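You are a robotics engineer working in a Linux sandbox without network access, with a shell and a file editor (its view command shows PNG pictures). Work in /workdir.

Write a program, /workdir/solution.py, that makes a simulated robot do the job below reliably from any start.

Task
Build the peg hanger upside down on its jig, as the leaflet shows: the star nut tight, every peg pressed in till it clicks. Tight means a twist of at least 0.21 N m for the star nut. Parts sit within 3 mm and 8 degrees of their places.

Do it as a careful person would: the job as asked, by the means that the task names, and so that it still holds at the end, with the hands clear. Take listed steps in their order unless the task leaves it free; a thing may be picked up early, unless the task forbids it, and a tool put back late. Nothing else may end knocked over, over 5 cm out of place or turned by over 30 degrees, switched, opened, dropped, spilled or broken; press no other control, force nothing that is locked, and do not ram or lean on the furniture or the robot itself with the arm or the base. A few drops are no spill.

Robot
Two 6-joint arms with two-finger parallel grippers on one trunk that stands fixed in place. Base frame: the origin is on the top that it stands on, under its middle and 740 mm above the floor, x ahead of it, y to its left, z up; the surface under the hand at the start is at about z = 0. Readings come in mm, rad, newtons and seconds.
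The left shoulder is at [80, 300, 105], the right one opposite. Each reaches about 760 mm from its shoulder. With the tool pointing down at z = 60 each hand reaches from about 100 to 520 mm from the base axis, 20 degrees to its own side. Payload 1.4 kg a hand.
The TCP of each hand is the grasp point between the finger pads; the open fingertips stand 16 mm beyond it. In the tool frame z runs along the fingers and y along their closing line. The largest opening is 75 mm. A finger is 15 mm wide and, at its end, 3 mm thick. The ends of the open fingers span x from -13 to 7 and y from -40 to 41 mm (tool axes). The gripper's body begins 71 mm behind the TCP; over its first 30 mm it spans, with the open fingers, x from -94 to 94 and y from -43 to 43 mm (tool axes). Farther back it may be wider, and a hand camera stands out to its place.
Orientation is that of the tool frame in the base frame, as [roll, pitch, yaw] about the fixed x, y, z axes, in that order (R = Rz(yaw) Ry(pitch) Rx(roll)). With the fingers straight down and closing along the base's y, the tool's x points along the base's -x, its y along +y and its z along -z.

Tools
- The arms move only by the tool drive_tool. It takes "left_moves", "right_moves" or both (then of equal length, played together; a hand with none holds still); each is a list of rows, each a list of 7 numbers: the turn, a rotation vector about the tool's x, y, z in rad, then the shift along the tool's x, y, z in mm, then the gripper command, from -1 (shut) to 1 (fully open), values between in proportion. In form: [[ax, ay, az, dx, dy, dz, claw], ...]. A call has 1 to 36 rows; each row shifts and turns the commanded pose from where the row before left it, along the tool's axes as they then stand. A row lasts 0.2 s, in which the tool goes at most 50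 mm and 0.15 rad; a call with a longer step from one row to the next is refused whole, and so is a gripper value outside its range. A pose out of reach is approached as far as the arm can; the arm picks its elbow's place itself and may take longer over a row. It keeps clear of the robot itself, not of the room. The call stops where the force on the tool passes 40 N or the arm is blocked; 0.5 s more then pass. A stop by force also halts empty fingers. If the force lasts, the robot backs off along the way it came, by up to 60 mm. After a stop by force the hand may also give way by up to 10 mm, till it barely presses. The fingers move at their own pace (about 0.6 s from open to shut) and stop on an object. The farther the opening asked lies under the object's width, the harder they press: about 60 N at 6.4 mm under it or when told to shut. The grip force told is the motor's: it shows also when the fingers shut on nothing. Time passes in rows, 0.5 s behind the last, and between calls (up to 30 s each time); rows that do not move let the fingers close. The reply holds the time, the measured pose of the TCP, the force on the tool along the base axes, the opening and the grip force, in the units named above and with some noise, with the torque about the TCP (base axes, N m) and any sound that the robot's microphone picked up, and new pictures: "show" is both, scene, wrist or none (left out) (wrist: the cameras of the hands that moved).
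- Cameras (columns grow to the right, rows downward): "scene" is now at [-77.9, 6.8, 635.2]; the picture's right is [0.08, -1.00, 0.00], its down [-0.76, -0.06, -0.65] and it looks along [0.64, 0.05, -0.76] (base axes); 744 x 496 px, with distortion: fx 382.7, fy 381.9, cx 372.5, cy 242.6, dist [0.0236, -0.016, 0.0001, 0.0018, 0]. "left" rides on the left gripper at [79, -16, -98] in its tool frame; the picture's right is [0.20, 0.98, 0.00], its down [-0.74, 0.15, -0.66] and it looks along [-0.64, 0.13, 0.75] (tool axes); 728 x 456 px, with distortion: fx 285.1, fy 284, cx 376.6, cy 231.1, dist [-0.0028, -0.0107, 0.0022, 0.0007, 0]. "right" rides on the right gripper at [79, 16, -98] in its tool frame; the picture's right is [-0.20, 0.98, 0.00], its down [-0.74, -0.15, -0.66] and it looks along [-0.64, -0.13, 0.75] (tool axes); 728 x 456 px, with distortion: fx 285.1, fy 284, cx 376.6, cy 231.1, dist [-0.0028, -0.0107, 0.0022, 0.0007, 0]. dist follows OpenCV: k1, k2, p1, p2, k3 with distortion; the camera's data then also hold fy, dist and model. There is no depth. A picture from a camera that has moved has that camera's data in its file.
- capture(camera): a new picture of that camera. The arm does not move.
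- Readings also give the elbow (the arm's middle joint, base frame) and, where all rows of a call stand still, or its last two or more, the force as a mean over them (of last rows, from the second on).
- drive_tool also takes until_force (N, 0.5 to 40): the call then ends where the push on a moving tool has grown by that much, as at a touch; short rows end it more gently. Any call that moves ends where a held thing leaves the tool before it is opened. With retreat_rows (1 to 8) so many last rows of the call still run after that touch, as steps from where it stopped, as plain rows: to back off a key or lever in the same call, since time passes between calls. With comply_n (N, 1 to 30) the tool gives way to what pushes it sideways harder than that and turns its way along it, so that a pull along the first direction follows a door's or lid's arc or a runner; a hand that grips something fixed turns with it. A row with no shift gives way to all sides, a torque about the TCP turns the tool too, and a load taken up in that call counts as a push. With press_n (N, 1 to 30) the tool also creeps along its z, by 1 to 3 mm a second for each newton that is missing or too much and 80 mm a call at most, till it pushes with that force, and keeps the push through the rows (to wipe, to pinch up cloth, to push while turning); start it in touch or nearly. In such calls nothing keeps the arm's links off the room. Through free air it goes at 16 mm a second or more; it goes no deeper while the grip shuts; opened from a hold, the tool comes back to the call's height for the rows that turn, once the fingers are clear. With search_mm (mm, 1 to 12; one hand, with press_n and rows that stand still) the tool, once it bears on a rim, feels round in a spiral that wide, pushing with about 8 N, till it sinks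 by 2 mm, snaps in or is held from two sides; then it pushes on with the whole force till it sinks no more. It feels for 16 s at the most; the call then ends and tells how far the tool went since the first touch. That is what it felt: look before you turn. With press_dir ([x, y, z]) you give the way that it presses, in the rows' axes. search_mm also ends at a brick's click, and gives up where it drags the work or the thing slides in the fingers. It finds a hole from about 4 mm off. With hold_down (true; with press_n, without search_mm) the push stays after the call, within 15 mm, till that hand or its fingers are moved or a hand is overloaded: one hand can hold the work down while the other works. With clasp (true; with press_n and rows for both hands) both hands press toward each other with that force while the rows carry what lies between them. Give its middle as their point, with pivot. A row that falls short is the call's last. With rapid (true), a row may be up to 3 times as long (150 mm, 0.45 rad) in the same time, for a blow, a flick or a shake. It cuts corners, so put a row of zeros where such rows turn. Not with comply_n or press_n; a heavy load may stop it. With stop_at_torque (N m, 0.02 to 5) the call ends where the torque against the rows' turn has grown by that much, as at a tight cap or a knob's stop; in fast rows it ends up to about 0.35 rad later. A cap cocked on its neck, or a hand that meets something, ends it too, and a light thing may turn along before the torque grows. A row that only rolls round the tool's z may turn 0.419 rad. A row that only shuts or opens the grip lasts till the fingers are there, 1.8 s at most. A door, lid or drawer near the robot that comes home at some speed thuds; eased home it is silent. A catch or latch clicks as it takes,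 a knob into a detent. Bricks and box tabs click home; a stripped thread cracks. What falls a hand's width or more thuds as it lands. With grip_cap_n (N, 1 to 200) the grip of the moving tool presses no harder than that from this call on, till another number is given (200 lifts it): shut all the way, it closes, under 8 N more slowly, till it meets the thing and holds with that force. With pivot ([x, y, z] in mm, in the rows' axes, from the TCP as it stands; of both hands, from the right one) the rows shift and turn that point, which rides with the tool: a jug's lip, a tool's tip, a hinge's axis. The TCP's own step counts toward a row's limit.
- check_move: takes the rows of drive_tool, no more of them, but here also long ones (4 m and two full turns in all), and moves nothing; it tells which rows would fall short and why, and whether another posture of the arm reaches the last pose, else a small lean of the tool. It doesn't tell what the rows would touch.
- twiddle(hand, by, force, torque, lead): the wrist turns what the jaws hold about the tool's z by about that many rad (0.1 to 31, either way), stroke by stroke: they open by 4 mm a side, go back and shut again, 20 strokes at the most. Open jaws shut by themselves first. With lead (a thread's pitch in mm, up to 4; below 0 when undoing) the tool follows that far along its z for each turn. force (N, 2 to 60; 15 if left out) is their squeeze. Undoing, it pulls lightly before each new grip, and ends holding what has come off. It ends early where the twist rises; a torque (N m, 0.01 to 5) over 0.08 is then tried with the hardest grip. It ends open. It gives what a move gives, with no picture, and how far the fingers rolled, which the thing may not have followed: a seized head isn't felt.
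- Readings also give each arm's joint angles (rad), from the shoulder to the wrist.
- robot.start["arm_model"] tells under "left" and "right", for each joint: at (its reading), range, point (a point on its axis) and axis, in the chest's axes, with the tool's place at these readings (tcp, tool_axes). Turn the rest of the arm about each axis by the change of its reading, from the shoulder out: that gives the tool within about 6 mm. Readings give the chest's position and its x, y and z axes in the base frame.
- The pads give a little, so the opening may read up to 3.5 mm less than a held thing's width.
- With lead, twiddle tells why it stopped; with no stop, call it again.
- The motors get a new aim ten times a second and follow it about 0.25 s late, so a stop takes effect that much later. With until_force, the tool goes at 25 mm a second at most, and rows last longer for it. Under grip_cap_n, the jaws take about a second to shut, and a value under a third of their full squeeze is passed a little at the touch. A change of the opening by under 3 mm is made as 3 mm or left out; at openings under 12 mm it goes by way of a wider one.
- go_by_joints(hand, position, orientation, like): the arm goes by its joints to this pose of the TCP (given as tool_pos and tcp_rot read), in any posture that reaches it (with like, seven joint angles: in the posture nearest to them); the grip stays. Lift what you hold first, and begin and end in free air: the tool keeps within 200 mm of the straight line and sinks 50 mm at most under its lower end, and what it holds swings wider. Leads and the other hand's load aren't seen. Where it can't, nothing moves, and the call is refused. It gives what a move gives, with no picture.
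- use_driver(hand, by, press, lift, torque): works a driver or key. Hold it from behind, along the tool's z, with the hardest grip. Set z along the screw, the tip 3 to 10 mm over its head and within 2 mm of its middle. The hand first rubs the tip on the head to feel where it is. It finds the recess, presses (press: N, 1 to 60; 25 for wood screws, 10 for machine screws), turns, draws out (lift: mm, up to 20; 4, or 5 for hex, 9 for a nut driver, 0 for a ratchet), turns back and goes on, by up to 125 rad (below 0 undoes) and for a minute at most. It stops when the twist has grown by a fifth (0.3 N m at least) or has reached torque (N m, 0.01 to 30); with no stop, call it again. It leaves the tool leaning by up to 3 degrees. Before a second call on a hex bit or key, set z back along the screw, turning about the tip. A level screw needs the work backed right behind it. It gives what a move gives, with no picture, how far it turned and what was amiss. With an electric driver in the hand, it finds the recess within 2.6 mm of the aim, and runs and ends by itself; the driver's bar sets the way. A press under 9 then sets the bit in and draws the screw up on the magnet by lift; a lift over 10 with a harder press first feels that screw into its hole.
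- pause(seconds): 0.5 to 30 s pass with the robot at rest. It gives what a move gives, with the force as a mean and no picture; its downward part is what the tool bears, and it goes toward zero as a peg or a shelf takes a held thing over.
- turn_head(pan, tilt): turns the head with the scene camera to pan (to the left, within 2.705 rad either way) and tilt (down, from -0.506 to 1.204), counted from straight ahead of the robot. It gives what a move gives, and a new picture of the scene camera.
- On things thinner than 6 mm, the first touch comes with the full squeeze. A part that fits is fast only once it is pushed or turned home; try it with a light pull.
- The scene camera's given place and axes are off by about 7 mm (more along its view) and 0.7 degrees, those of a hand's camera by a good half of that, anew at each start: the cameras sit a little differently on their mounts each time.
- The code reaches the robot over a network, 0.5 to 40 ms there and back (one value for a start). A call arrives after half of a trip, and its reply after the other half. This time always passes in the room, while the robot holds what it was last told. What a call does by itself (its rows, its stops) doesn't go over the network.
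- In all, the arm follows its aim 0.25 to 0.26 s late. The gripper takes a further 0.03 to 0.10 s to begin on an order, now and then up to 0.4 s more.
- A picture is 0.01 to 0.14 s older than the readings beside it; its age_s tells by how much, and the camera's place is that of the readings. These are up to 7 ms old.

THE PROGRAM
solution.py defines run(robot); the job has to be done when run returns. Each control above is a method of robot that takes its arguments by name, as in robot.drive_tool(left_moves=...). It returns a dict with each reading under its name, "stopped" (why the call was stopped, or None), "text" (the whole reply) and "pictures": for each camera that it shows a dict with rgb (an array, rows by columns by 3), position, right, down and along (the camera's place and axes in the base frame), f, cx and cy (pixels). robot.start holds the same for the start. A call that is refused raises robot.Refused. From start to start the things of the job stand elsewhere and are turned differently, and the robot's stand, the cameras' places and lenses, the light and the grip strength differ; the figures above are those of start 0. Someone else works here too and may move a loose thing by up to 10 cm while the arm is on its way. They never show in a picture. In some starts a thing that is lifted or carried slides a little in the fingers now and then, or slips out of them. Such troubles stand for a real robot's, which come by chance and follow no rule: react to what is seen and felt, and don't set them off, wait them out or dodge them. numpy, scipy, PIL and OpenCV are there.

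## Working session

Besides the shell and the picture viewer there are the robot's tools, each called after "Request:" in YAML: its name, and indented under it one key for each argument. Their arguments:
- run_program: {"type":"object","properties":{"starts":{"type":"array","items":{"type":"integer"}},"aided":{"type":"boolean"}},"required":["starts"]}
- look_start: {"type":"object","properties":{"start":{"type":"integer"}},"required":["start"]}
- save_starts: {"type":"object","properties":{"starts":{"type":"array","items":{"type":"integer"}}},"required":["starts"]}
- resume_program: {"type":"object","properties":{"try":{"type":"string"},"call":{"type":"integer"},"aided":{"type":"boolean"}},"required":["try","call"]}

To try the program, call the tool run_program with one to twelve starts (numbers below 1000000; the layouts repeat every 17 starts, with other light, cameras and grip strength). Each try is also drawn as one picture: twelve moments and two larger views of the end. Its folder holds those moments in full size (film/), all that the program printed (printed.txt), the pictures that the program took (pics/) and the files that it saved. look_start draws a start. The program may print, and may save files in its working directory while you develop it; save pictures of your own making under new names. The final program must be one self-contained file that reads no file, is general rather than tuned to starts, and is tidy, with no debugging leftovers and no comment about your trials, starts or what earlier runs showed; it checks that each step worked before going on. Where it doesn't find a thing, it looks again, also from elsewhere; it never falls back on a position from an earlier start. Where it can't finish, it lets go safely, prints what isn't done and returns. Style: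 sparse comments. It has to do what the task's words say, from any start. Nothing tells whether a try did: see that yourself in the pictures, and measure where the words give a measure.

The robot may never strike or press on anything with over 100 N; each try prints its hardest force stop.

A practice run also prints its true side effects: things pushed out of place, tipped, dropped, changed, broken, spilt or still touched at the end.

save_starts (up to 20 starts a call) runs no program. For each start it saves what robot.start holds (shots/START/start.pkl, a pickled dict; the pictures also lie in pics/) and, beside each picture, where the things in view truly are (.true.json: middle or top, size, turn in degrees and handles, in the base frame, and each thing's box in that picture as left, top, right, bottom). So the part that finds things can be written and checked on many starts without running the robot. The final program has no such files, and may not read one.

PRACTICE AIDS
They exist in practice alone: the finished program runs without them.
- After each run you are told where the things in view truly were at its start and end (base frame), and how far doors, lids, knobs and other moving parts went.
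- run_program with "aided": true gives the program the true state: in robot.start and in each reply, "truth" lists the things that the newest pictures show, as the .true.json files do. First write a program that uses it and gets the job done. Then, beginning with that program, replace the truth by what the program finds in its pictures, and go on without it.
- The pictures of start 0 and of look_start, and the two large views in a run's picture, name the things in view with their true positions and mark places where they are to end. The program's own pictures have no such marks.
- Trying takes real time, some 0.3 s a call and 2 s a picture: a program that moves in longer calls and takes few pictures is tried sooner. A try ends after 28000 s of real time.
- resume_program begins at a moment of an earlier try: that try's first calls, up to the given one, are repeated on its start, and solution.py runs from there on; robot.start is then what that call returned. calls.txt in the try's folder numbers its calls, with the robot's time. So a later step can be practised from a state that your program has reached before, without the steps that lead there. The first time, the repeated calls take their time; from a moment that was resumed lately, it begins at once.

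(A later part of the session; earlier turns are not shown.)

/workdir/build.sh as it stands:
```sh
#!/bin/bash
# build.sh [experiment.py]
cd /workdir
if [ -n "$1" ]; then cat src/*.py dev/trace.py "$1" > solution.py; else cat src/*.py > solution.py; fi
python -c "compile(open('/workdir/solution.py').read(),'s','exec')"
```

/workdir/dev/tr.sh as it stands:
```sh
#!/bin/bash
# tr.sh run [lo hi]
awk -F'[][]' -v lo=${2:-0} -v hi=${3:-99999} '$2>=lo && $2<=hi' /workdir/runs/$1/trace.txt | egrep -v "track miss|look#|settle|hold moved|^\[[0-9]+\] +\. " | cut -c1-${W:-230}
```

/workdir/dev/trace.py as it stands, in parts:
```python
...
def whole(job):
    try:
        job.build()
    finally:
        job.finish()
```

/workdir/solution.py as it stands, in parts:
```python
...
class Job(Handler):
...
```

Request:
run_program:
  starts: [136,137,138,141,143,146,147,148,149,150,151,152]

```text
start 136: the program ran to its end; ended at 1292 s after 1193 calls; force stops 0; side effects: none; picture: runs/036_start136/film.png
truly, at the start (base frame, mm): hanger arm middle [262.0, 235.0, 9.0], turned 8.0 degrees; hanger arm middle [332.0, 318.0, 9.0], turned 25.0 degrees; hanger arm middle [323.0, 397.0, 9.0], turned -178.0 degrees; hanger arm middle [254.0, 465.0, 9.0], turned -10.0 degrees; lock disc middle [459.0, 315.0, 9.0], turned -89.0 degrees; large yellow peg middle [167.0, -239.0, 43.0], turned -92.0 degrees; small red peg middle [169.0, -187.0, 34.0], turned -92.0 degrees; large yellow peg middle [221.0, -189.0, 43.0], turned -92.0 degrees; small red peg middle [165.0, -290.0, 34.0], turned -92.0 degrees; large yellow peg middle [273.0, -191.0, 43.0], turned -92.0 degrees; small red peg middle [219.0, -241.0, 34.0], turned -92.0 degrees; large yellow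 peg middle [269.0, -295.0, 43.0], turned -92.0 degrees; small red peg middle [271.0, -243.0, 34.0], turned -92.0 degrees; star nut middle [405.0, -138.0, 17.0], turned -66.0 degrees; green peg middle [217.0, -293.0, 39.0], turned -92.0 degrees; peg stand middle [219.0, -241.0, 8.0], turned -92.0 degrees
truly, at the end (base frame, mm): hanger arm middle [256.0, -13.0, 102.0], turned -135.0 degrees; hanger arm middle [382.0, 112.0, 102.0], turned 45.0 degrees; hanger arm middle [257.0, 113.0, 102.0], turned 135.0 degrees; hanger arm middle [382.0, -13.0, 102.0], turned -45.0 degrees; lock disc middle [319.0, 50.0, 116.0], turned -120.0 degrees; large yellow peg middle [256.0, 114.0, 139.0], turned -44.0 degrees; small red peg middle [214.0, 157.0, 131.0], turned -46.0 degrees; large yellow peg middle [255.0, -14.0, 139.0], turned -135.0 degrees; small red peg middle [426.0, 155.0, 131.0], turned 45.0 degrees; large yellow peg middle [383.0, 112.0, 139.0], turned -135.0 degrees; small red peg middle [213.0, -57.0, 131.0], turned -134.0 degrees; large yellow peg middle [383.0, -14.0, 139.0], turned -45.0 degrees; small red peg middle [425.0, -56.0, 130.0], turned -44.0 degrees; star nut middle [320.0, 49.0, 141.0], turned -139.0 degrees; green peg middle [319.0, 51.0, 182.0], turned -136.0 degrees; peg stand middle [219.0, -240.0, 8.0], turned -93.0 degrees
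Trying again: the red peg does not go into the stand
The peg hanger is built.

start 137: the program ran to its end; ended at 1021 s after 920 calls; force stops 0; side effects: none; picture: runs/036_start137/film.png
truly, at the start (base frame, mm): hanger arm middle [280.0, 257.0, 9.0], turned -30.0 degrees; hanger arm middle [345.0, 337.0, 9.0], turned 10.0 degrees; hanger arm middle [333.0, 390.0, 9.0], turned 175.0 degrees; hanger arm middle [392.0, 463.0, 9.0], turned -14.0 degrees; lock disc middle [567.0, 253.0, 9.0], turned -100.0 degrees; large yellow peg middle [229.0, -221.0, 43.0], turned -102.0 degrees; small red peg middle [240.0, -170.0, 34.0], turned -102.0 degrees; large yellow peg middle [290.0, -181.0, 43.0], turned -102.0 degrees; small red peg middle [218.0, -272.0, 34.0], turned -102.0 degrees; large yellow peg middle [341.0, -192.0, 43.0], turned -102.0 degrees; small red peg middle [280.0, -232.0, 34.0], turned -102.0 degrees; large yellow peg middle [320.0, -293.0, 43.0], turned -102.0 degrees; small red peg middle [331.0, -243.0, 34.0], turned -102.0 degrees; star nut middle [413.0, -256.0, 17.0], turned -87.0 degrees; green peg middle [269.0, -283.0, 39.0], turned -102.0 degrees; peg stand middle [280.0, -232.0, 8.0], turned -102.0 degrees
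truly, at the end (base frame, mm): hanger arm middle [257.0, -13.0, 102.0], turned -135.0 degrees; hanger arm middle [383.0, 112.0, 102.0], turned 45.0 degrees; hanger arm middle [258.0, 113.0, 102.0], turned 135.0 degrees; hanger arm middle [382.0, -13.0, 102.0], turned -45.0 degrees; lock disc middle [321.0, 50.0, 116.0], turned -122.0 degrees; large yellow peg middle [383.0, 113.0, 139.0], turned -135.0 degrees; small red peg middle [426.0, 156.0, 130.0], turned -134.0 degrees; large yellow peg middle [256.0, -13.0, 139.0], turned -136.0 degrees; small red peg middle [214.0, -55.0, 131.0], turned -135.0 degrees; large yellow peg middle [383.0, -14.0, 139.0], turned -45.0 degrees; small red peg middle [425.0, -57.0, 131.0], turned -46.0 degrees; large yellow peg middle [257.0, 114.0, 139.0], turned -45.0 degrees; small red peg middle [215.0, 157.0, 130.0], turned -45.0 degrees; star nut middle [320.0, 50.0, 141.0], turned -74.0 degrees; green peg middle [320.0, 50.0, 182.0], turned -46.0 degrees; peg stand middle [279.0, -232.0, 8.0], turned -102.0 degrees
The peg hanger is built.

start 138: the program ran to its end; ended at 1083 s after 924 calls; force stops 0; side effects: none; picture: runs/036_start138/film.png
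truly, at the start (base frame, mm): hanger arm middle [422.0, 352.0, 9.0], turned 6.0 degrees; hanger arm middle [261.0, 424.0, 9.0], turned -1.0 degrees; hanger arm middle [223.0, 468.0, 9.0], turned -178.0 degrees; hanger arm middle [307.0, 577.0, 9.0], turned 27.0 degrees; lock disc middle [475.0, 436.0, 9.0], turned -106.0 degrees; large yellow peg middle [163.0, -115.0, 43.0], turned -111.0 degrees; small red peg middle [182.0, -67.0, 34.0], turned -111.0 degrees; large yellow peg middle [230.0, -85.0, 43.0], turned -111.0 degrees; small red peg middle [144.0, -164.0, 34.0], turned -111.0 degrees; large yellow peg middle [279.0, -104.0, 43.0], turned -111.0 degrees; small red peg middle [212.0, -134.0, 34.0], turned -111.0 degrees; large yellow peg middle [241.0, -201.0, 43.0], turned -111.0 degrees; small red peg middle [260.0, -152.0, 34.0], turned -111.0 degrees; star nut middle [492.0, -132.0, 17.0], turned -81.0 degrees; green peg middle [193.0, -182.0, 39.0], turned -111.0 degrees; hanger hub middle [320.0, 150.0, 72.0], turned -45.0 degrees
truly, at the end (base frame, mm): hanger arm middle [384.0, 88.0, 102.0], turned -45.0 degrees; hanger arm middle [383.0, 214.0, 102.0], turned 46.0 degrees; hanger arm middle [258.0, 213.0, 102.0], turned 135.0 degrees; hanger arm middle [258.0, 87.0, 102.0], turned -135.0 degrees; lock disc middle [321.0, 150.0, 116.0], turned -146.0 degrees; large yellow peg middle [257.0, 214.0, 139.0], turned -45.0 degrees; small red peg middle [425.0, 258.0, 131.0], turned -134.0 degrees; large yellow peg middle [258.0, 87.0, 139.0], turned -135.0 degrees; small red peg middle [215.0, 256.0, 131.0], turned -44.0 degrees; large yellow peg middle [384.0, 215.0, 139.0], turned -134.0 degrees; small red peg middle [215.0, 44.0, 130.0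], turned -135.0 degrees; large yellow peg middle [385.0, 87.0, 139.0], turned -45.0 degrees; small red peg middle [428.0, 45.0, 130.0], turned -44.0 degrees; star nut middle [321.0, 150.0, 141.0], turned -93.0 degrees; green peg middle [321.0, 150.0, 182.0], turned -135.0 degrees; hanger hub middle [321.0, 150.0, 72.0], turned -45.0 degrees
The peg hanger is built.

start 141: the program ran to its end; ended at 1126 s after 1014 calls; force stops 0; side effects: none; picture: runs/036_start141/film.png
truly, at the start (base frame, mm): hanger arm middle [208.0, 150.0, 9.0], turned 3.0 degrees; hanger arm middle [216.0, 213.0, 9.0], turned -3.0 degrees; hanger arm middle [319.0, 277.0, 9.0], turned 174.0 degrees; hanger arm middle [338.0, 383.0, 9.0], turned 0.0 degrees; lock disc middle [454.0, 196.0, 9.0], turned -90.0 degrees; large yellow peg middle [250.0, -336.0, 43.0], turned -72.0 degrees; small red peg middle [234.0, -286.0, 34.0], turned -72.0 degrees; large yellow peg middle [284.0, -271.0, 43.0], turned -72.0 degrees; small red peg middle [265.0, -385.0, 34.0], turned -72.0 degrees; large yellow peg middle [333.0, -255.0, 43.0], turned -72.0 degrees; small red peg middle [299.0, -320.0, 34.0], turned -72.0 degrees; large yellow peg middle [365.0, -354.0, 43.0], turned -72.0 degrees; small red peg middle [349.0, -305.0, 34.0], turned -72.0 degrees; star nut middle [459.0, -256.0, 17.0], turned -108.0 degrees; green peg middle [315.0, -370.0, 39.0], turned -72.0 degrees; peg stand middle [299.0, -320.0, 8.0], turned -72.0 degrees
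truly, at the end (base frame, mm): hanger arm middle [383.0, 12.0, 102.0], turned 45.0 degrees; hanger arm middle [256.0, -112.0, 102.0], turned -136.0 degrees; hanger arm middle [257.0, 13.0, 102.0], turned 135.0 degrees; hanger arm middle [382.0, -113.0, 102.0], turned -45.0 degrees; lock disc middle [320.0, -50.0, 116.0], turned -165.0 degrees; large yellow peg middle [383.0, 13.0, 139.0], turned 45.0 degrees; small red peg middle [213.0, -155.0, 131.0], turned 44.0 degrees; large yellow peg middle [382.0, -114.0, 139.0], turned -45.0 degrees; small red peg middle [426.0, 55.0, 131.0], turned 45.0 degrees; large yellow peg middle [257.0, 14.0, 139.0], turned -46.0 degrees; small red peg middle [425.0, -156.0, 131.0], turned -46.0 degrees; large yellow peg middle [256.0, -113.0, 139.0], turned 44.0 degrees; small red peg middle [214.0, 56.0, 131.0], turned -44.0 degrees; star nut middle [320.0, -50.0, 141.0], turned -154.0 degrees; green peg middle [319.0, -49.0, 182.0], turned -46.0 degrees; peg stand middle [296.0, -322.0, 8.0], turned -73.0 degrees
Trying again: the hanger arm is not where it was
The peg hanger is built.

start 143: the program ran to its end; ended at 989 s after 899 calls; force stops 0; side effects: none; picture: runs/036_start143/film.png
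truly, at the start (base frame, mm): hanger arm middle [216.0, 136.0, 9.0], turned -3.0 degrees; hanger arm middle [248.0, 187.0, 9.0], turned -9.0 degrees; hanger arm middle [364.0, 300.0, 9.0], turned -177.0 degrees; hanger arm middle [356.0, 367.0, 9.0], turned 13.0 degrees; lock disc middle [469.0, 203.0, 9.0], turned -119.0 degrees; large yellow peg middle [267.0, -288.0, 43.0], turned -111.0 degrees; small red peg middle [286.0, -240.0, 34.0], turned -111.0 degrees; large yellow peg middle [335.0, -259.0, 43.0], turned -111.0 degrees; small red peg middle [248.0, -337.0, 34.0], turned -111.0 degrees; large yellow peg middle [383.0, -277.0, 43.0], turned -111.0 degrees; small red peg middle [316.0, -307.0, 34.0], turned -111.0 degrees; large yellow peg middle [345.0, -374.0, 43.0], turned -111.0 degrees; small red peg middle [364.0, -326.0, 34.0], turned -111.0 degrees; star nut middle [498.0, -335.0, 17.0], turned -64.0 degrees; green peg middle [297.0, -356.0, 39.0], turned -111.0 degrees; peg stand middle [316.0, -307.0, 8.0], turned -111.0 degrees
truly, at the end (base frame, mm): hanger arm middle [382.0, 14.0, 102.0], turned 45.0 degrees; hanger arm middle [258.0, -112.0, 102.0], turned -134.0 degrees; hanger arm middle [257.0, 14.0, 102.0], turned 136.0 degrees; hanger arm middle [384.0, -112.0, 102.0], turned -44.0 degrees; lock disc middle [320.0, -49.0, 116.0], turned 162.0 degrees; large yellow peg middle [257.0, -113.0, 139.0], turned -134.0 degrees; small red peg middle [425.0, 57.0, 130.0], turned -134.0 degrees; large yellow peg middle [383.0, 14.0, 139.0], turned -135.0 degrees; small red peg middle [215.0, -156.0, 131.0], turned -134.0 degrees; large yellow peg middle [384.0, -112.0, 139.0], turned -44.0 degrees; small red peg middle [427.0, -154.0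, 131.0], turned -44.0 degrees; large yellow peg middle [256.0, 14.0, 139.0], turned -45.0 degrees; small red peg middle [213.0, 56.0, 131.0], turned -45.0 degrees; star nut middle [320.0, -49.0, 141.0], turned -54.0 degrees; green peg middle [320.0, -48.0, 182.0], turned -44.0 degrees; peg stand middle [316.0, -308.0, 8.0], turned -112.0 degrees
The peg hanger is built.

start 146: the program ran to its end; ended at 1079 s after 934 calls; force stops 0; side effects: none; picture: runs/036_start146/film.png
truly, at the start (base frame, mm): hanger arm middle [290.0, 259.0, 9.0], turned 4.0 degrees; hanger arm middle [289.0, 316.0, 9.0], turned -10.0 degrees; hanger arm middle [310.0, 393.0, 9.0], turned 174.0 degrees; hanger arm middle [374.0, 459.0, 9.0], turned 15.0 degrees; lock disc middle [484.0, 345.0, 9.0], turned -86.0 degrees; large yellow peg middle [196.0, -252.0, 43.0], turned -112.0 degrees; small red peg middle [215.0, -204.0, 34.0], turned -112.0 degrees; large yellow peg middle [264.0, -223.0, 43.0], turned -112.0 degrees; small red peg middle [177.0, -300.0, 34.0], turned -112.0 degrees; large yellow peg middle [312.0, -242.0, 43.0], turned -112.0 degrees; small red peg middle [245.0, -271.0, 34.0], turned -112.0 degrees; large yellow peg middle [274.0, -339.0, 43.0], turned -112.0 degrees; small red peg middle [293.0, -290.0, 34.0], turned -112.0 degrees; star nut middle [442.0, -178.0, 17.0], turned -112.0 degrees; green peg middle [226.0, -319.0, 39.0], turned -112.0 degrees; peg stand middle [245.0, -271.0, 8.0], turned -112.0 degrees
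truly, at the end (base frame, mm): hanger arm middle [384.0, 112.0, 102.0], turned 44.0 degrees; hanger arm middle [256.0, -11.0, 102.0], turned -135.0 degrees; hanger arm middle [257.0, 114.0, 102.0], turned 135.0 degrees; hanger arm middle [382.0, -12.0, 102.0], turned -45.0 degrees; lock disc middle [320.0, 52.0, 116.0], turned -117.0 degrees; large yellow peg middle [383.0, -13.0, 139.0], turned -44.0 degrees; small red peg middle [427.0, 155.0, 131.0], turned -136.0 degrees; large yellow peg middle [256.0, -12.0, 139.0], turned -136.0 degrees; small red peg middle [213.0, -54.0, 130.0], turned -136.0 degrees; large yellow peg middle [384.0, 113.0, 139.0], turned -135.0 degrees; small red peg middle [425.0, -55.0, 131.0], turned -44.0 degrees; large yellow peg middle [256.0, 115.0, 139.0], turned -45.0 degrees; small red peg middle [214.0, 157.0, 131.0], turned -44.0 degrees; star nut middle [320.0, 51.0, 141.0], turned -119.0 degrees; green peg middle [319.0, 51.0, 182.0], turned -46.0 degrees; peg stand middle [245.0, -271.0, 8.0], turned -112.0 degrees
Trying again: the hanger arm is not where it was
The peg hanger is built.

start 147: the program ran to its end; ended at 1385 s after 1304 calls; force stops 0; side effects: none; picture: runs/036_start147/film.png
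truly, at the start (base frame, mm): hanger arm middle [326.0, 223.0, 9.0], turned -9.0 degrees; hanger arm middle [306.0, 289.0, 9.0], turned -11.0 degrees; hanger arm middle [215.0, 372.0, 9.0], turned -156.0 degrees; hanger arm middle [427.0, 439.0, 9.0], turned -14.0 degrees; lock disc middle [476.0, 241.0, 9.0], turned -97.0 degrees; large yellow peg middle [188.0, -249.0, 43.0], turned -127.0 degrees; small red peg middle [220.0, -208.0, 34.0], turned -127.0 degrees; large yellow peg middle [261.0, -239.0, 43.0], turned -127.0 degrees; small red peg middle [157.0, -291.0, 34.0], turned -127.0 degrees; large yellow peg middle [303.0, -271.0, 43.0], turned -127.0 degrees; small red peg middle [230.0, -281.0, 34.0], turned -127.0 degrees; large yellow peg middle [240.0, -354.0, 43.0], turned -127.0 degrees; small red peg middle [271.0, -312.0, 34.0], turned -127.0 degrees; star nut middle [442.0, -276.0, 17.0], turned -97.0 degrees; green peg middle [199.0, -322.0, 39.0], turned -127.0 degrees; peg stand middle [230.0, -281.0, 8.0], turned -127.0 degrees
truly, at the end (base frame, mm): hanger arm middle [382.0, -13.0, 102.0], turned -45.0 degrees; hanger arm middle [256.0, -12.0, 102.0], turned -135.0 degrees; hanger arm middle [257.0, 114.0, 102.0], turned 134.0 degrees; hanger arm middle [383.0, 112.0, 102.0], turned 45.0 degrees; lock disc middle [320.0, 50.0, 116.0], turned -134.0 degrees; large yellow peg middle [383.0, 112.0, 139.0], turned -135.0 degrees; small red peg middle [215.0, 158.0, 131.0], turned -45.0 degrees; large yellow peg middle [382.0, -14.0, 139.0], turned -45.0 degrees; small red peg middle [426.0, 155.0, 131.0], turned -135.0 degrees; large yellow peg middle [257.0, 115.0, 139.0], turned -46.0 degrees; small red peg middle [425.0, -56.0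, 131.0], turned -44.0 degrees; large yellow peg middle [255.0, -13.0, 139.0], turned -136.0 degrees; small red peg middle [213.0, -55.0, 131.0], turned -134.0 degrees; star nut middle [319.0, 50.0, 141.0], turned -115.0 degrees; green peg middle [320.0, 50.0, 182.0], turned -135.0 degrees; peg stand middle [230.0, -281.0, 8.0], turned -127.0 degrees
Trying again: the red peg does not go into the stand
Trying again: the red peg does not go into the stand
The peg hanger is built.

start 148: the program ran to its end; ended at 1025 s after 897 calls; force stops 0; side effects: none; picture: runs/036_start148/film.png
truly, at the start (base frame, mm): hanger arm middle [207.0, 128.0, 9.0], turned -27.0 degrees; hanger arm middle [333.0, 216.0, 9.0], turned 1.0 degrees; hanger arm middle [396.0, 273.0, 9.0], turned -175.0 degrees; hanger arm middle [427.0, 346.0, 9.0], turned 30.0 degrees; lock disc middle [492.0, 129.0, 9.0], turned -98.0 degrees; large yellow peg middle [271.0, -283.0, 43.0], turned -92.0 degrees; small red peg middle [273.0, -231.0, 34.0], turned -92.0 degrees; large yellow peg middle [325.0, -232.0, 43.0], turned -92.0 degrees; small red peg middle [270.0, -335.0, 34.0], turned -92.0 degrees; large yellow peg middle [377.0, -234.0, 43.0], turned -92.0 degrees; small red peg middle [323.0, -284.0, 34.0], turned -92.0 degrees; large yellow peg middle [374.0, -338.0, 43.0], turned -92.0 degrees; small red peg middle [375.0, -286.0, 34.0], turned -92.0 degrees; star nut middle [516.0, -292.0, 17.0], turned -53.0 degrees; green peg middle [322.0, -336.0, 39.0], turned -92.0 degrees; peg stand middle [323.0, -284.0, 8.0], turned -92.0 degrees
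truly, at the end (base frame, mm): hanger arm middle [383.0, 14.0, 102.0], turned 46.0 degrees; hanger arm middle [258.0, -113.0, 102.0], turned -134.0 degrees; hanger arm middle [257.0, 14.0, 102.0], turned 135.0 degrees; hanger arm middle [383.0, -112.0, 102.0], turned -44.0 degrees; lock disc middle [320.0, -49.0, 116.0], turned -121.0 degrees; large yellow peg middle [257.0, -113.0, 139.0], turned -135.0 degrees; small red peg middle [426.0, 57.0, 130.0], turned -134.0 degrees; large yellow peg middle [384.0, 14.0, 139.0], turned -133.0 degrees; small red peg middle [215.0, -156.0, 131.0], turned 46.0 degrees; large yellow peg middle [384.0, -113.0, 139.0], turned -44.0 degrees; small red peg middle [428.0, -154.0, 131.0], turned -44.0 degrees; large yellow peg middle [257.0, 15.0, 139.0], turned -45.0 degrees; small red peg middle [214.0, 58.0, 131.0], turned -45.0 degrees; star nut middle [320.0, -50.0, 141.0], turned -55.0 degrees; green peg middle [320.0, -49.0, 182.0], turned -46.0 degrees; peg stand middle [324.0, -286.0, 8.0], turned -92.0 degrees
The peg hanger is built.

start 149: the program ran to its end; ended at 1030 s after 925 calls; force stops 0; side effects: none; picture: runs/036_start149/film.png
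truly, at the start (base frame, mm): hanger arm middle [237.0, 224.0, 9.0], turned 25.0 degrees; hanger arm middle [325.0, 297.0, 9.0], turned -4.0 degrees; hanger arm middle [291.0, 360.0, 9.0], turned -164.0 degrees; hanger arm middle [417.0, 458.0, 9.0], turned -16.0 degrees; lock disc middle [475.0, 279.0, 9.0], turned -59.0 degrees; large yellow peg middle [265.0, -278.0, 43.0], turned -114.0 degrees; small red peg middle [286.0, -230.0, 34.0], turned -114.0 degrees; large yellow peg middle [333.0, -251.0, 43.0], turned -114.0 degrees; small red peg middle [244.0, -325.0, 34.0], turned -114.0 degrees; large yellow peg middle [381.0, -272.0, 43.0], turned -114.0 degrees; small red peg middle [312.0, -299.0, 34.0], turned -114.0 degrees; large yellow peg middle [339.0, -367.0, 43.0], turned -114.0 degrees; small red peg middle [360.0, -320.0, 34.0], turned -114.0 degrees; star nut middle [485.0, -187.0, 17.0], turned -66.0 degrees; green peg middle [292.0, -346.0, 39.0], turned -114.0 degrees; peg stand middle [312.0, -299.0, 8.0], turned -114.0 degrees
truly, at the end (base frame, mm): hanger arm middle [257.0, -13.0, 102.0], turned -134.0 degrees; hanger arm middle [383.0, -13.0, 102.0], turned -44.0 degrees; hanger arm middle [257.0, 113.0, 102.0], turned 136.0 degrees; hanger arm middle [383.0, 113.0, 102.0], turned 45.0 degrees; lock disc middle [320.0, 50.0, 116.0], turned -94.0 degrees; large yellow peg middle [256.0, -13.0, 139.0], turned -134.0 degrees; small red peg middle [426.0, 156.0, 131.0], turned -135.0 degrees; large yellow peg middle [384.0, -13.0, 139.0], turned -45.0 degrees; small red peg middle [214.0, -56.0, 131.0], turned -134.0 degrees; large yellow peg middle [384.0, 113.0, 139.0], turned -135.0 degrees; small red peg middle [427.0, -55.0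, 131.0], turned -44.0 degrees; large yellow peg middle [257.0, 114.0, 139.0], turned -45.0 degrees; small red peg middle [214.0, 156.0, 130.0], turned -45.0 degrees; star nut middle [320.0, 51.0, 141.0], turned -74.0 degrees; green peg middle [320.0, 51.0, 182.0], turned -47.0 degrees; peg stand middle [312.0, -300.0, 8.0], turned -114.0 degrees
The peg hanger is built.

start 150: the program ran to its end; ended at 1083 s after 962 calls; force stops 0; side effects: none; picture: runs/036_start150/film.png
truly, at the start (base frame, mm): hanger arm middle [298.0, 239.0, 9.0], turned -30.0 degrees; hanger arm middle [279.0, 327.0, 9.0], turned 7.0 degrees; hanger arm middle [306.0, 401.0, 9.0], turned -178.0 degrees; hanger arm middle [376.0, 467.0, 9.0], turned 15.0 degrees; lock disc middle [483.0, 237.0, 9.0], turned -74.0 degrees; large yellow peg middle [164.0, -148.0, 43.0], turned -98.0 degrees; small red peg middle [171.0, -97.0, 34.0], turned -98.0 degrees; large yellow peg middle [223.0, -104.0, 43.0], turned -98.0 degrees; small red peg middle [157.0, -200.0, 34.0], turned -98.0 degrees; large yellow peg middle [274.0, -110.0, 43.0], turned -98.0 degrees; small red peg middle [216.0, -155.0, 34.0], turned -98.0 degrees; large yellow peg middle [260.0, -213.0, 43.0], turned -98.0 degrees; small red peg middle [267.0, -162.0, 34.0], turned -98.0 degrees; star nut middle [492.0, -91.0, 17.0], turned -82.0 degrees; green peg middle [209.0, -207.0, 39.0], turned -98.0 degrees; peg stand middle [216.0, -155.0, 8.0], turned -98.0 degrees
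truly, at the end (base frame, mm): hanger arm middle [383.0, -13.0, 102.0], turned -44.0 degrees; hanger arm middle [257.0, -13.0, 102.0], turned -134.0 degrees; hanger arm middle [259.0, 114.0, 102.0], turned 134.0 degrees; hanger arm middle [384.0, 113.0, 102.0], turned 45.0 degrees; lock disc middle [320.0, 51.0, 116.0], turned -164.0 degrees; large yellow peg middle [384.0, 113.0, 139.0], turned -135.0 degrees; small red peg middle [216.0, 158.0, 130.0], turned -46.0 degrees; large yellow peg middle [258.0, 115.0, 139.0], turned -45.0 degrees; small red peg middle [427.0, -55.0, 131.0], turned -44.0 degrees; large yellow peg middle [257.0, -13.0, 139.0], turned -136.0 degrees; small red peg middle [427.0, 156.0, 130.0], turned -136.0 degrees; large yellow peg middle [384.0, -13.0, 139.0], turned -44.0 degrees; small red peg middle [215.0, -57.0, 131.0], turned -134.0 degrees; star nut middle [320.0, 51.0, 141.0], turned -136.0 degrees; green peg middle [321.0, 51.0, 182.0], turned -46.0 degrees; peg stand middle [216.0, -155.0, 8.0], turned -98.0 degrees
The peg hanger is built.

start 151: the program ran to its end; ended at 1241 s after 1081 calls; force stops 1, the hardest at 40 N; side effects: none; picture: runs/036_start151/film.png
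truly, at the start (base frame, mm): hanger arm middle [523.0, 191.0, 9.0], turned -44.0 degrees; hanger arm middle [377.0, 271.0, 9.0], turned -39.0 degrees; hanger arm middle [636.0, 281.0, 9.0], turned 136.0 degrees; hanger arm middle [563.0, 241.0, 9.0], turned -39.0 degrees; lock disc middle [674.0, 125.0, 9.0], turned -131.0 degrees; large yellow peg middle [125.0, -61.0, 43.0], turned -102.0 degrees; small red peg middle [136.0, -10.0, 34.0], turned -102.0 degrees; large yellow peg middle [187.0, -20.0, 43.0], turned -102.0 degrees; small red peg middle [115.0, -112.0, 34.0], turned -102.0 degrees; large yellow peg middle [238.0, -31.0, 43.0], turned -102.0 degrees; small red peg middle [176.0, -71.0, 34.0], turned -102.0 degrees; large yellow peg middle [217.0, -133.0, 43.0], turned -102.0 degrees; small red peg middle [227.0, -82.0, 34.0], turned -102.0 degrees; star nut middle [257.0, -214.0, 17.0], turned -144.0 degrees; green peg middle [166.0, -122.0, 39.0], turned -102.0 degrees; hanger hub middle [332.0, 92.0, 72.0], turned -90.0 degrees
truly, at the end (base frame, mm): hanger arm middle [334.0, 4.0, 102.0], turned -89.0 degrees; hanger arm middle [332.0, 182.0, 102.0], turned 91.0 degrees; hanger arm middle [244.0, 92.0, 102.0], turned -179.0 degrees; hanger arm middle [422.0, 94.0, 102.0], turned 1.0 degrees; lock disc middle [333.0, 93.0, 116.0], turned -131.0 degrees; large yellow peg middle [423.0, 94.0, 139.0], turned 2.0 degrees; small red peg middle [483.0, 95.0, 131.0], turned 2.0 degrees; large yellow peg middle [333.0, 183.0, 139.0], turned -90.0 degrees; small red peg middle [183.0, 91.0, 131.0], turned -179.0 degrees; large yellow peg middle [334.0, 3.0, 139.0], turned -90.0 degrees; small red peg middle [332.0, 243.0, 131.0], turned -90.0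 degrees; large yellow peg middle [243.0, 92.0, 139.0], turned 1.0 degrees; small red peg middle [335.0, -57.0, 131.0], turned -89.0 degrees; star nut middle [333.0, 93.0, 141.0], turned 164.0 degrees; green peg middle [333.0, 92.0, 182.0], turned -89.0 degrees; hanger hub middle [333.0, 93.0, 72.0], turned -90.0 degrees
The peg hanger is built.

start 152: the program ran to its end; ended at 500 s after 413 calls; force stops 0; side effects: none; picture: runs/036_start152/film.png
truly, at the start (base frame, mm): hanger arm middle [481.0, 301.0, 9.0], turned -68.0 degrees; hanger arm middle [542.0, 402.0, 9.0], turned -70.0 degrees; hanger arm middle [618.0, 433.0, 9.0], turned 140.0 degrees; hanger arm middle [687.0, 460.0, 9.0], turned -32.0 degrees; lock disc middle [739.0, 201.0, 9.0], turned -132.0 degrees; large yellow peg middle [186.0, 49.0, 43.0], turned -115.0 degrees; small red peg middle [208.0, 96.0, 34.0], turned -115.0 degrees; large yellow peg middle [255.0, 74.0, 43.0], turned -115.0 degrees; small red peg middle [164.0, 2.0, 34.0], turned -115.0 degrees; large yellow peg middle [302.0, 52.0, 43.0], turned -115.0 degrees; small red peg middle [233.0, 27.0, 34.0], turned -115.0 degrees; large yellow peg middle [258.0, -42.0, 43.0], turned -115.0 degrees; small red peg middle [280.0, 5.0, 34.0], turned -115.0 degrees; star nut middle [379.0, -105.0, 17.0], turned -131.0 degrees; green peg middle [211.0, -20.0, 39.0], turned -115.0 degrees; leaflet middle [579.0, -139.0, 133.0], turned -132.0 degrees
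truly, at the end (base frame, mm): hanger arm middle [399.0, 71.0, 108.0], turned -95.0 degrees; hanger arm middle [404.0, 252.0, 102.0], turned 90.0 degrees; hanger arm middle [314.0, 167.0, 102.0], turned 178.0 degrees; hanger arm middle [687.0, 460.0, 9.0], turned -32.0 degrees; lock disc middle [739.0, 201.0, 9.0], turned -132.0 degrees; large yellow peg middle [186.0, 49.0, 43.0], turned -115.0 degrees; small red peg middle [208.0, 96.0, 34.0], turned -115.0 degrees; large yellow peg middle [255.0, 74.0, 43.0], turned -115.0 degrees; small red peg middle [164.0, 2.0, 34.0], turned -115.0 degrees; large yellow peg middle [302.0, 52.0, 43.0], turned -115.0 degrees; small red peg middle [233.0, 27.0, 34.0], turned -115.0 degrees; large yellow peg middle [258.0, -42.0, 43.0], turned -115.0 degrees; small red peg middle [280.0, 5.0, 34.0], turned -115.0 degrees; star nut middle [379.0, -105.0, 17.0], turned -131.0 degrees; green peg middle [211.0, -20.0, 39.0], turned -115.0 degrees; hanger hub middle [403.0, 163.0, 72.0], turned -92.0 degrees
Trying again: the hanger arm is not where it was
Trying again: the hanger arm does not go down on its seat
Trying again: no hand can get at the hanger arm
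Trying again: no hand can get at the hanger arm
Trying again: no hand can get at the hanger arm
Trying again: no hand can get at the hanger arm
Trying again: no hand can get at the hanger arm
Trying again: no hand can get at the hanger arm
Trying again: no hand can get at the hanger arm
Trying again: no hand can get at the hanger arm
Trying again: no hand can get at the hanger arm
Trying again: no hand can get at the hanger arm
Trying again: no hand can get at the hanger arm
Not done: hanger arm, lock disc, star nut, tightening the star nut, yellow peg, yellow peg, yellow peg, yellow peg, red peg, red peg, red peg, red peg, green peg, setting the hanger square on its jig
```

```bash
cd /workdir && cp solution.py dev/solution_036.py && cat > dev/bars.py <<'E'
_left = Job.left_to_do
Job.left_to_do = lambda s: [x for x in _left(s) if x in ('bar', 'disc')]
def experiment(robot):
    whole(Job(robot))
E
./build.sh dev/bars.py; ls runs/036_start152 runs/036_start152/pics | head -20 | tr '\n' ' '; ls runs/036_start152/pics | wc -l
```

```text
runs/036_start152: calls.txt film film.png pics printed.txt solution.py  runs/036_start152/pics: 000_left.json 000_left.png 000_right.json 000_right.png 000_scene.json 000_scene.png 004_scene.json 004_scene.png 005_scene.json 005_scene.png 006_scene.json 166
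```

Request:
run_program:
  starts: [152]
  aided: true

```text
start 152: the program ran to its end; ended at 510 s after 354 calls; force stops 0; side effects: none; picture: runs/037_start152/film.png
truly, at the start (base frame, mm): hanger arm middle [481.0, 301.0, 9.0], turned -68.0 degrees; hanger arm middle [542.0, 402.0, 9.0], turned -70.0 degrees; hanger arm middle [618.0, 433.0, 9.0], turned 140.0 degrees; hanger arm middle [687.0, 460.0, 9.0], turned -32.0 degrees; lock disc middle [739.0, 201.0, 9.0], turned -132.0 degrees; large yellow peg middle [186.0, 49.0, 43.0], turned -115.0 degrees; small red peg middle [208.0, 96.0, 34.0], turned -115.0 degrees; large yellow peg middle [255.0, 74.0, 43.0], turned -115.0 degrees; small red peg middle [164.0, 2.0, 34.0], turned -115.0 degrees; large yellow peg middle [302.0, 52.0, 43.0], turned -115.0 degrees; small red peg middle [233.0, 27.0, 34.0], turned -115.0 degrees; large yellow peg middle [258.0, -42.0, 43.0], turned -115.0 degrees; small red peg middle [280.0, 5.0, 34.0], turned -115.0 degrees; star nut middle [379.0, -105.0, 17.0], turned -131.0 degrees; green peg middle [211.0, -20.0, 39.0], turned -115.0 degrees; leaflet middle [579.0, -139.0, 133.0], turned -132.0 degrees
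truly, at the end (base frame, mm): hanger arm middle [402.0, 73.0, 102.0], turned -91.0 degrees; hanger arm middle [402.0, 251.0, 102.0], turned 90.0 degrees; hanger arm middle [314.0, 163.0, 102.0], turned 179.0 degrees; hanger arm middle [491.0, 162.0, 102.0], turned 0.0 degrees; lock disc middle [403.0, 162.0, 116.0], turned 180.0 degrees; large yellow peg middle [186.0, 49.0, 43.0], turned -115.0 degrees; small red peg middle [208.0, 96.0, 34.0], turned -115.0 degrees; large yellow peg middle [255.0, 74.0, 43.0], turned -115.0 degrees; small red peg middle [164.0, 2.0, 34.0], turned -115.0 degrees; large yellow peg middle [302.0, 52.0, 43.0], turned -115.0 degrees; small red peg middle [233.0, 27.0, 34.0], turned -115.0 degrees; large yellow peg middle [258.0, -42.0, 43.0], turned -115.0 degrees; small red peg middle [280.0, 5.0, 34.0], turned -115.0 degrees; star nut middle [379.0, -105.0, 17.0], turned -131.0 degrees; green peg middle [211.0, -20.0, 39.0], turned -115.0 degrees; hanger hub middle [402.0, 162.0, 72.0], turned -90.0 degrees
Trying again: the hanger arm is not where it was
Trying again: the lock disc is not where it was
The peg hanger is built.
```

View /workdir/runs/036_start152/film.png

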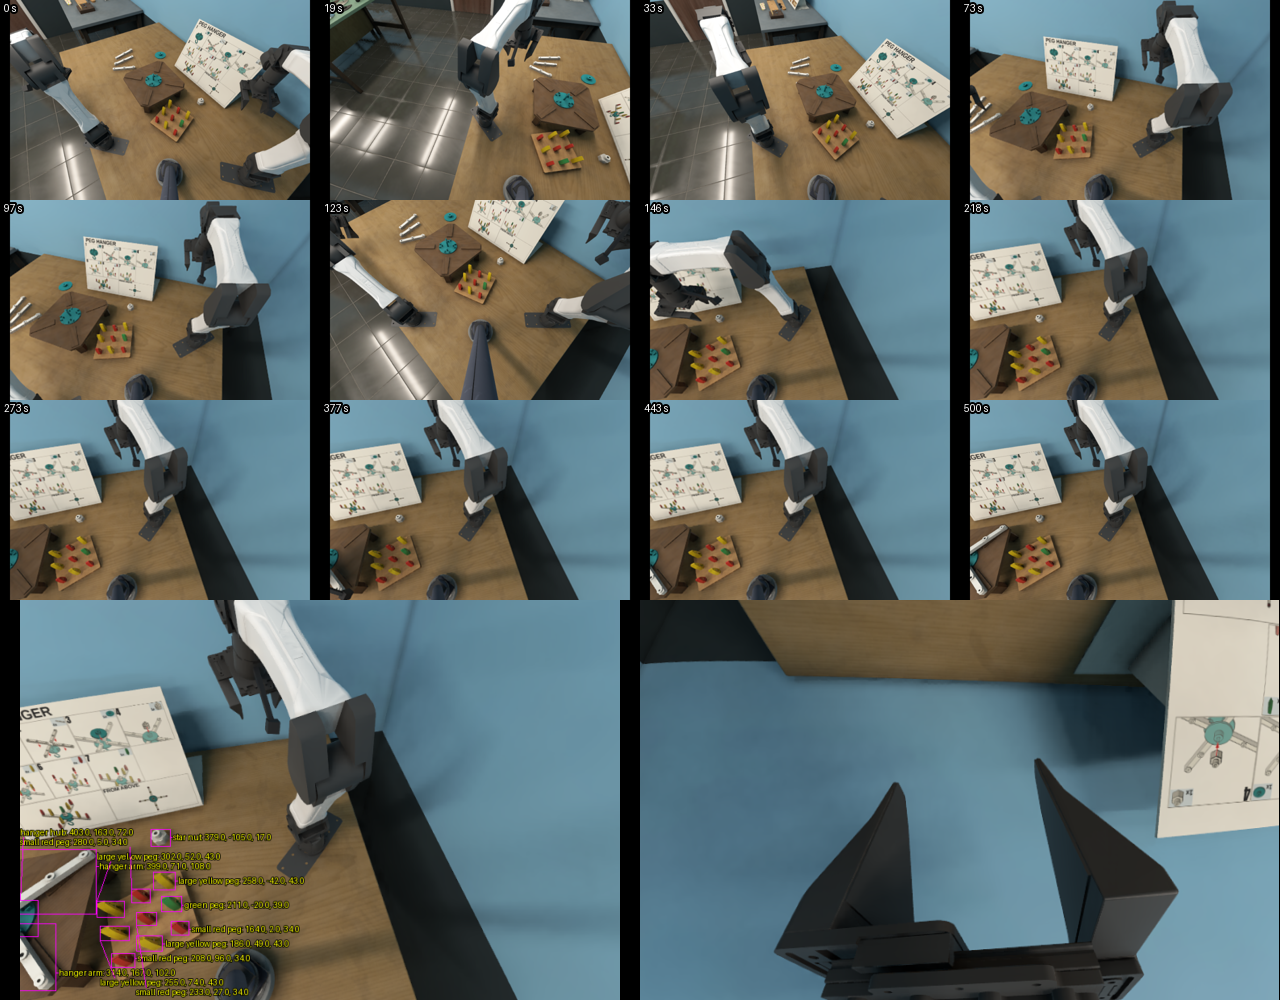

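```bash
cd /workdir && ls runs/036_start152/pics/*.png | sed 's/.*pics\///; s/.png//; s/_left/L/; s/_right/R/; s/_scene/S/' | tr '\n' ' '; echo; sed -n '100,104p' runs/036_start152/calls.txt | cut -c1-250; W=200 dev/tr.sh 037_start152 | grep -v "seated\|feel_in\|ASSEMBLY" | head -40
```

```text
000L 000R 000S 004S 005S 006S 007S 008S 009S 013S 014S 015S 020R 022R 025R 030L 033L 035L 039L 044R 047R 048R 055R 060L 064L 066S 070L 073L 074L 078L 079L 080S 081S 082S 083S 084S 089R 092R 096R 101L 104L 109R 114L 117L 121L 122L 125L 126L 130L 133L 140L 143L 146L 150L 153L 156L 157L 160L 161L 165L 167L 170L 173L 177L 179L 186L 188L 194L 204L 208L 210L 218L 220L 226L 366L 371L 382L 386L 388L 395L 397L 402L 448L 
100 188.4 s drive_tool
101 189.5 s drive_tool
102 189.5 s capture
103 189.6 s capture
104 190.6 s drive_tool
[24] survey hub[407, 161, 0]-0 jig[407, 161, 0]-0 leaflet[512, -78, 0]-43 stand[241, 28, 0]64 yellow[265, -41, 15]64 yellow[195, 51, 15]64 yellow[311, 52, 15]64 yellow[264, 75, 15]64 red[288, 6, 15]64
[32] calibrated right [ 0.3 -0.1  0.1 -2.5 -1.5  1.5] [ 3.4 -0.4  0.3 -0.4  0.3 -0.2] hub [414.8 161.4] 0.0
[40] calibrated left [ 1.5  1.5 -0.9  3.1  1.4  1.7] [-0.1  2.3  4.3  0.0  0.4  0.2] hub [401.0 171.6] 1.7
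[43] SEEK bar[608, 448, 0]2 
[87] seek ends None bar[446, 373, 0]-67
[87] PICK left bar[506, 476, 0]-68 lean 15 w 16 at [33.5  0.0 18.8] heading 0 real 135
[92] TROUBLE the hanger arm is not where it was
[92] SEEK bar[508, 476, 0]-69 
[98] seek ends None bar[486, 536, 0]-68
[98] PICK left bar[486, 536, 0]-68 lean 5 w 16 at [37.5 -0.0 18.0] heading 180 real 145
[128] PICK left bar[652, 415, 0]142 lean 45 w 16 at [40.9 -0.0 17.8] heading 180 real 171
[161] PICK left bar[445, 374, 0]-66 lean -20 w 16 at [34.9  0.0 21.0] heading 180 real 196
[190] MAKE_WAY bar[617, 514, 0]-29 
[190] PICK left bar[617, 514, 0]-29 lean 45 w 16 at [-4.9  0.0 17.8] heading 0 real 221
[205] PUT DOWN [111.8 -44.9   0.0] -90 0
[217] make_way ends None bar[112, -45, 0]-90
[221] PICK left bar[118, -51, 0]-90 lean 15 w 16 at [33.5  0.0 18.8] heading 0 real 253
[260] MAKE_WAY disc[732, 225, 0]14 
[260] DRAG disc[732, 225, 0]14 
[263] TROUBLE the lock disc is not where it was
[263] SEEK disc[732, 225, 0]14 
[274] seek ends None disc[734, 225, 0]-1
[274] MAKE_WAY disc[734, 225, 0]-1 
[274] DRAG disc[734, 225, 0]-1 
[286] drag ends True disc[706, 267, 0]-2
[286] make_way ends None disc[706, 267, 0]-2
[292] MAKE_WAY disc[714, 252, 0]5 
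[292] DRAG disc[714, 252, 0]5 
[310] drag ends True disc[683, 295, 0]6
[310] make_way ends None disc[683, 295, 0]6
[317] PICK left disc[708, 259, 0]1 lean 45 w 26 at [-4.9  0.0 22.4] heading 0 real 366
[354] real 394
```

```bash
cd /workdir && cat > /tmp/pm.py <<'E'
import sys,glob,cv2,numpy as np
run=sys.argv[1]; cols=int(sys.argv[2]); ims=[]
for n in sys.argv[3:]:
    f=sorted(glob.glob(f'/workdir/runs/{run}/pics/{int(n):03d}_*.png'))[0]; im=cv2.imread(f)
    if 'scene' not in f: im=im[::-1,::-1]
    w=1500//cols; im=cv2.resize(im,(w,w*5//8),interpolation=cv2.INTER_AREA); cv2.putText(im,n,(4,18),0,.6,(0,255,255),2); ims.append(im)
while len(ims)%cols: ims.append(ims[0]*0)
cv2.imwrite('/tmp/s.png',np.vstack([np.hstack(ims[i:i+cols]) for i in range(0,len(ims),cols)]))
E
python /tmp/pm.py 036_start152 4 150 153 156 160 161 165 167 170 173 177 179 186 188 194 204 208 210 218 220 226 366 371 382 386 388 395 397 402 448
```

```text
(no output)
```

View /tmp/s.png

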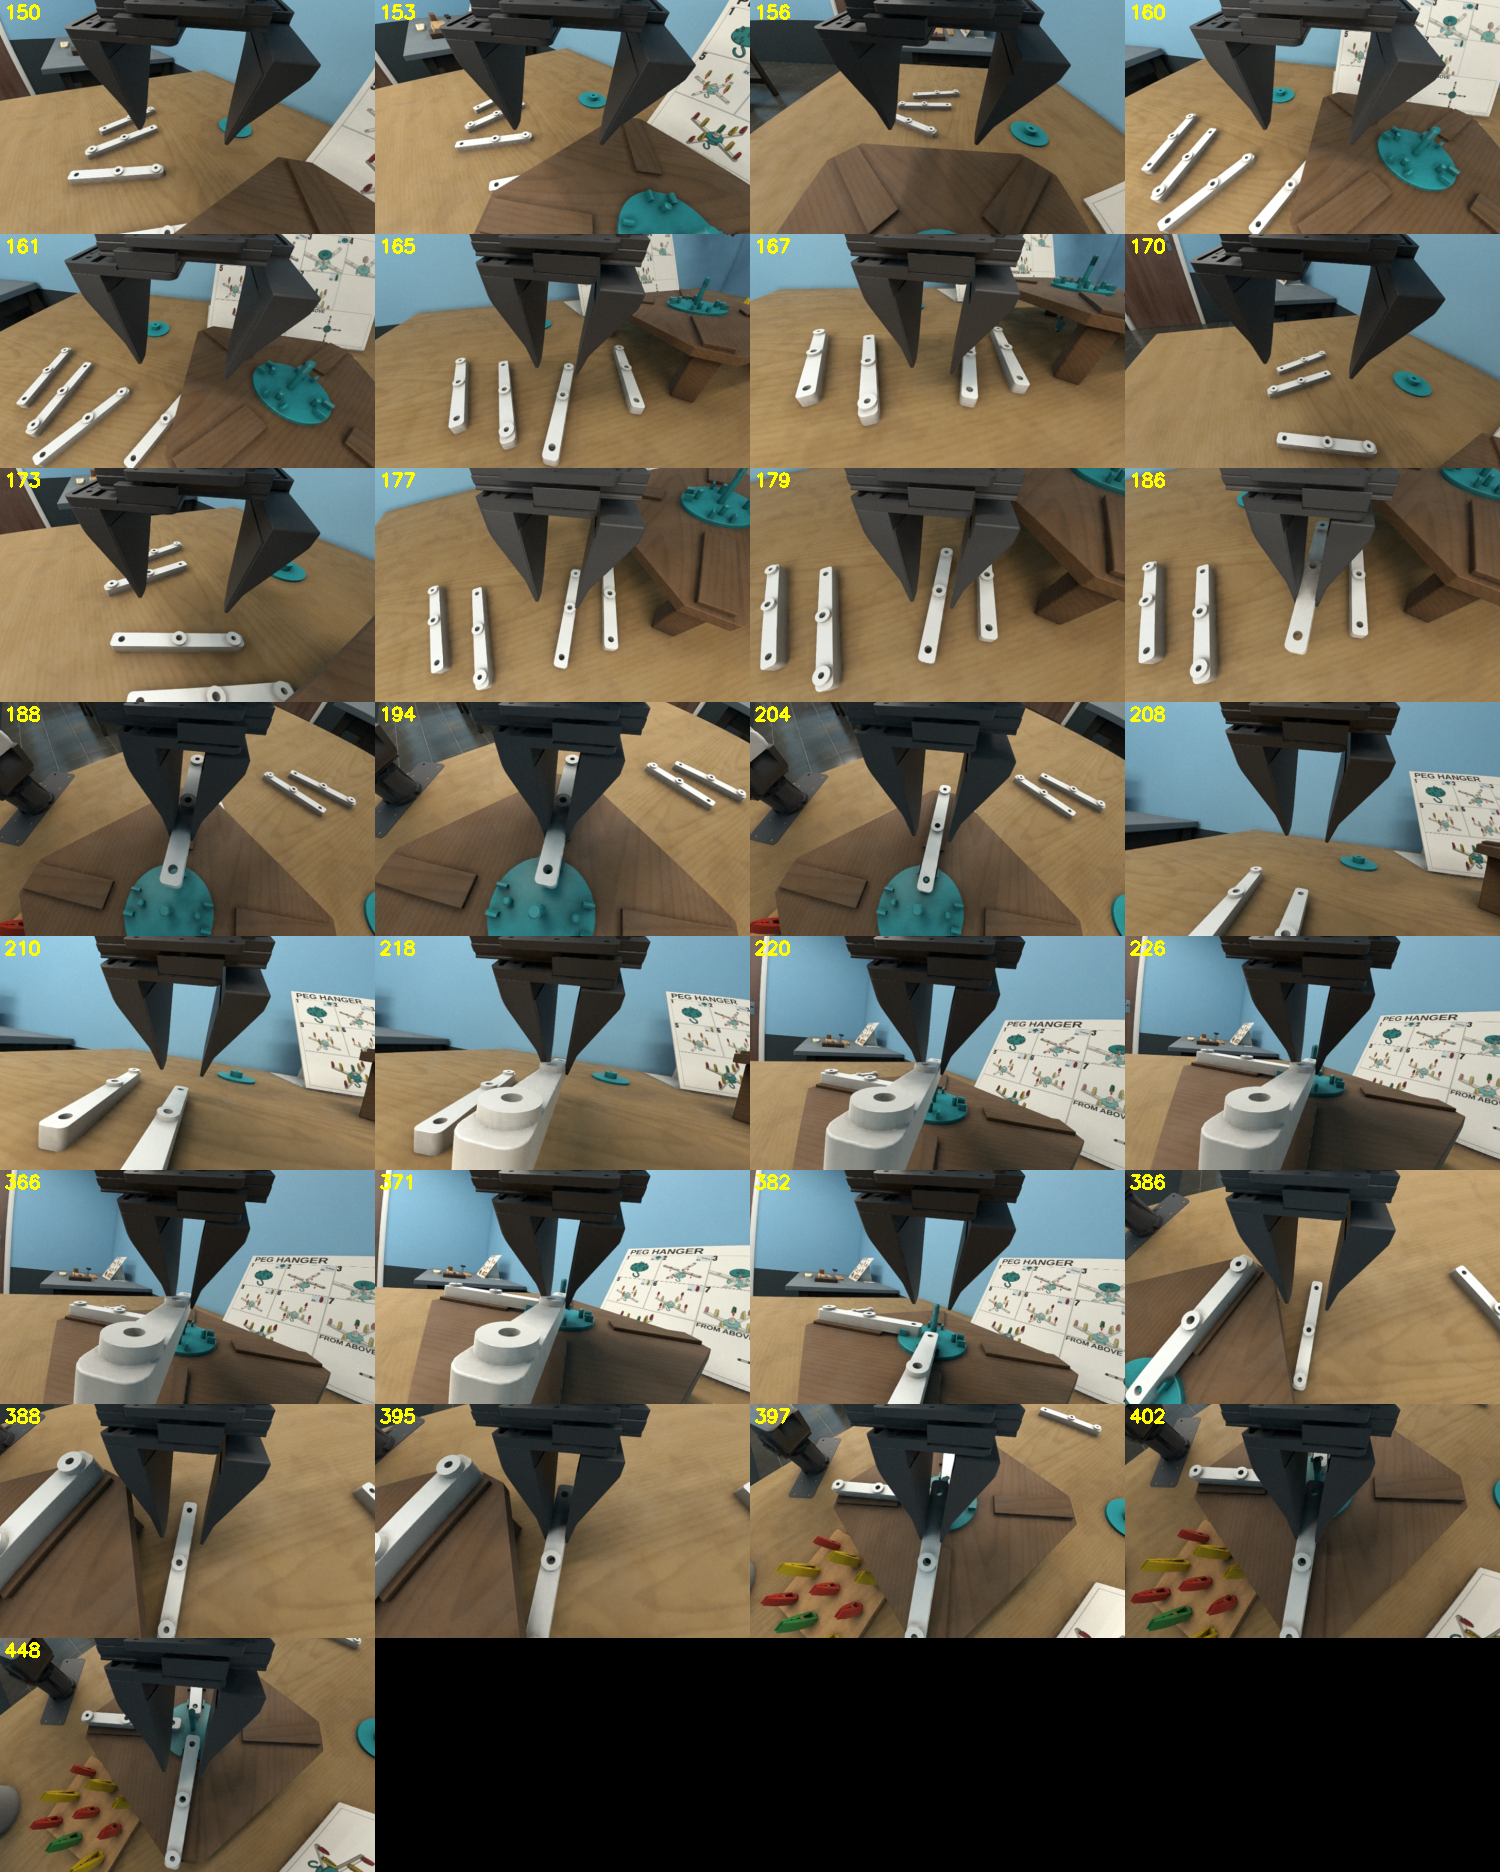

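```bash
cd /workdir && python - <<'E'
import cv2,numpy as np
ims=[]
for n,box in ((382,(230,200,530,400)),(397,(250,60,550,260)),(402,(250,50,550,250)),(448,(220,70,520,270))):
    im=cv2.imread(f'runs/036_start152/pics/{n}_left.png')[::-1,::-1][box[1]:box[3],box[0]:box[2]]
    ims.append(cv2.resize((255*(im/255)**.6).astype(np.uint8),None,fx=2.2,fy=2.2,interpolation=cv2.INTER_CUBIC))
cv2.imwrite('/tmp/s.png',np.vstack([np.hstack(ims[:2]),np.hstack(ims[2:])]))
E
grep -n capture runs/036_start152/calls.txt | tail -12 | cut -d: -f2 | tr '\n' ';'; tail -52 runs/036_start152/calls.txt | awk '{printf "%s:%s ", $1, $2}'; cat runs/036_start152/pics/448_left.json | head -c 600
```

```text
191 313.6 s capture;193 318.8 s capture;198 322.6 s capture;333 424.4 s capture;338 428.0 s capture;349 436.7 s capture;352 443.3 s capture;354 444.8 s capture;361 451.0 s capture;363 454.0 s capture;368 457.7 s capture;412 491.6 s capture;362:454.0 363:454.0 364:455.4 365:456.1 366:456.8 367:457.6 368:457.7 369:458.7 370:459.4 371:460.1 372:460.8 373:461.6 374:462.3 375:463.0 376:463.7 377:464.4 378:465.1 379:465.9 380:466.8 381:467.5 382:468.2 383:468.9 384:469.6 385:470.4 386:471.4 387:472.1 388:472.8 389:473.5 390:474.2 391:475.0 392:475.9 393:476.6 394:477.3 395:478.1 396:478.8 397:479.5 398:480.4 399:481.1 400:481.9 401:482.7 402:483.4 403:484.1 404:485.0 405:485.7 406:486.5 407:487.3 408:488.0 409:488.7 410:489.6 411:491.6 412:491.6 413:499.8 {"position": [402.2, 75.3, 294.9], "right": [-0.9973, -0.0625, 0.0379], "down": [-0.053, 0.9755, 0.2136], "along": [-0.0504, 0.211, -0.9761], "f": 285.1, "cx": 376.6, "cy": 231.1, "fy": 284.0, "dist": [-0.0028, -0.0107, 0.0022, 0.0007, 0], "model": "radial", "age_s": 0.09}
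```

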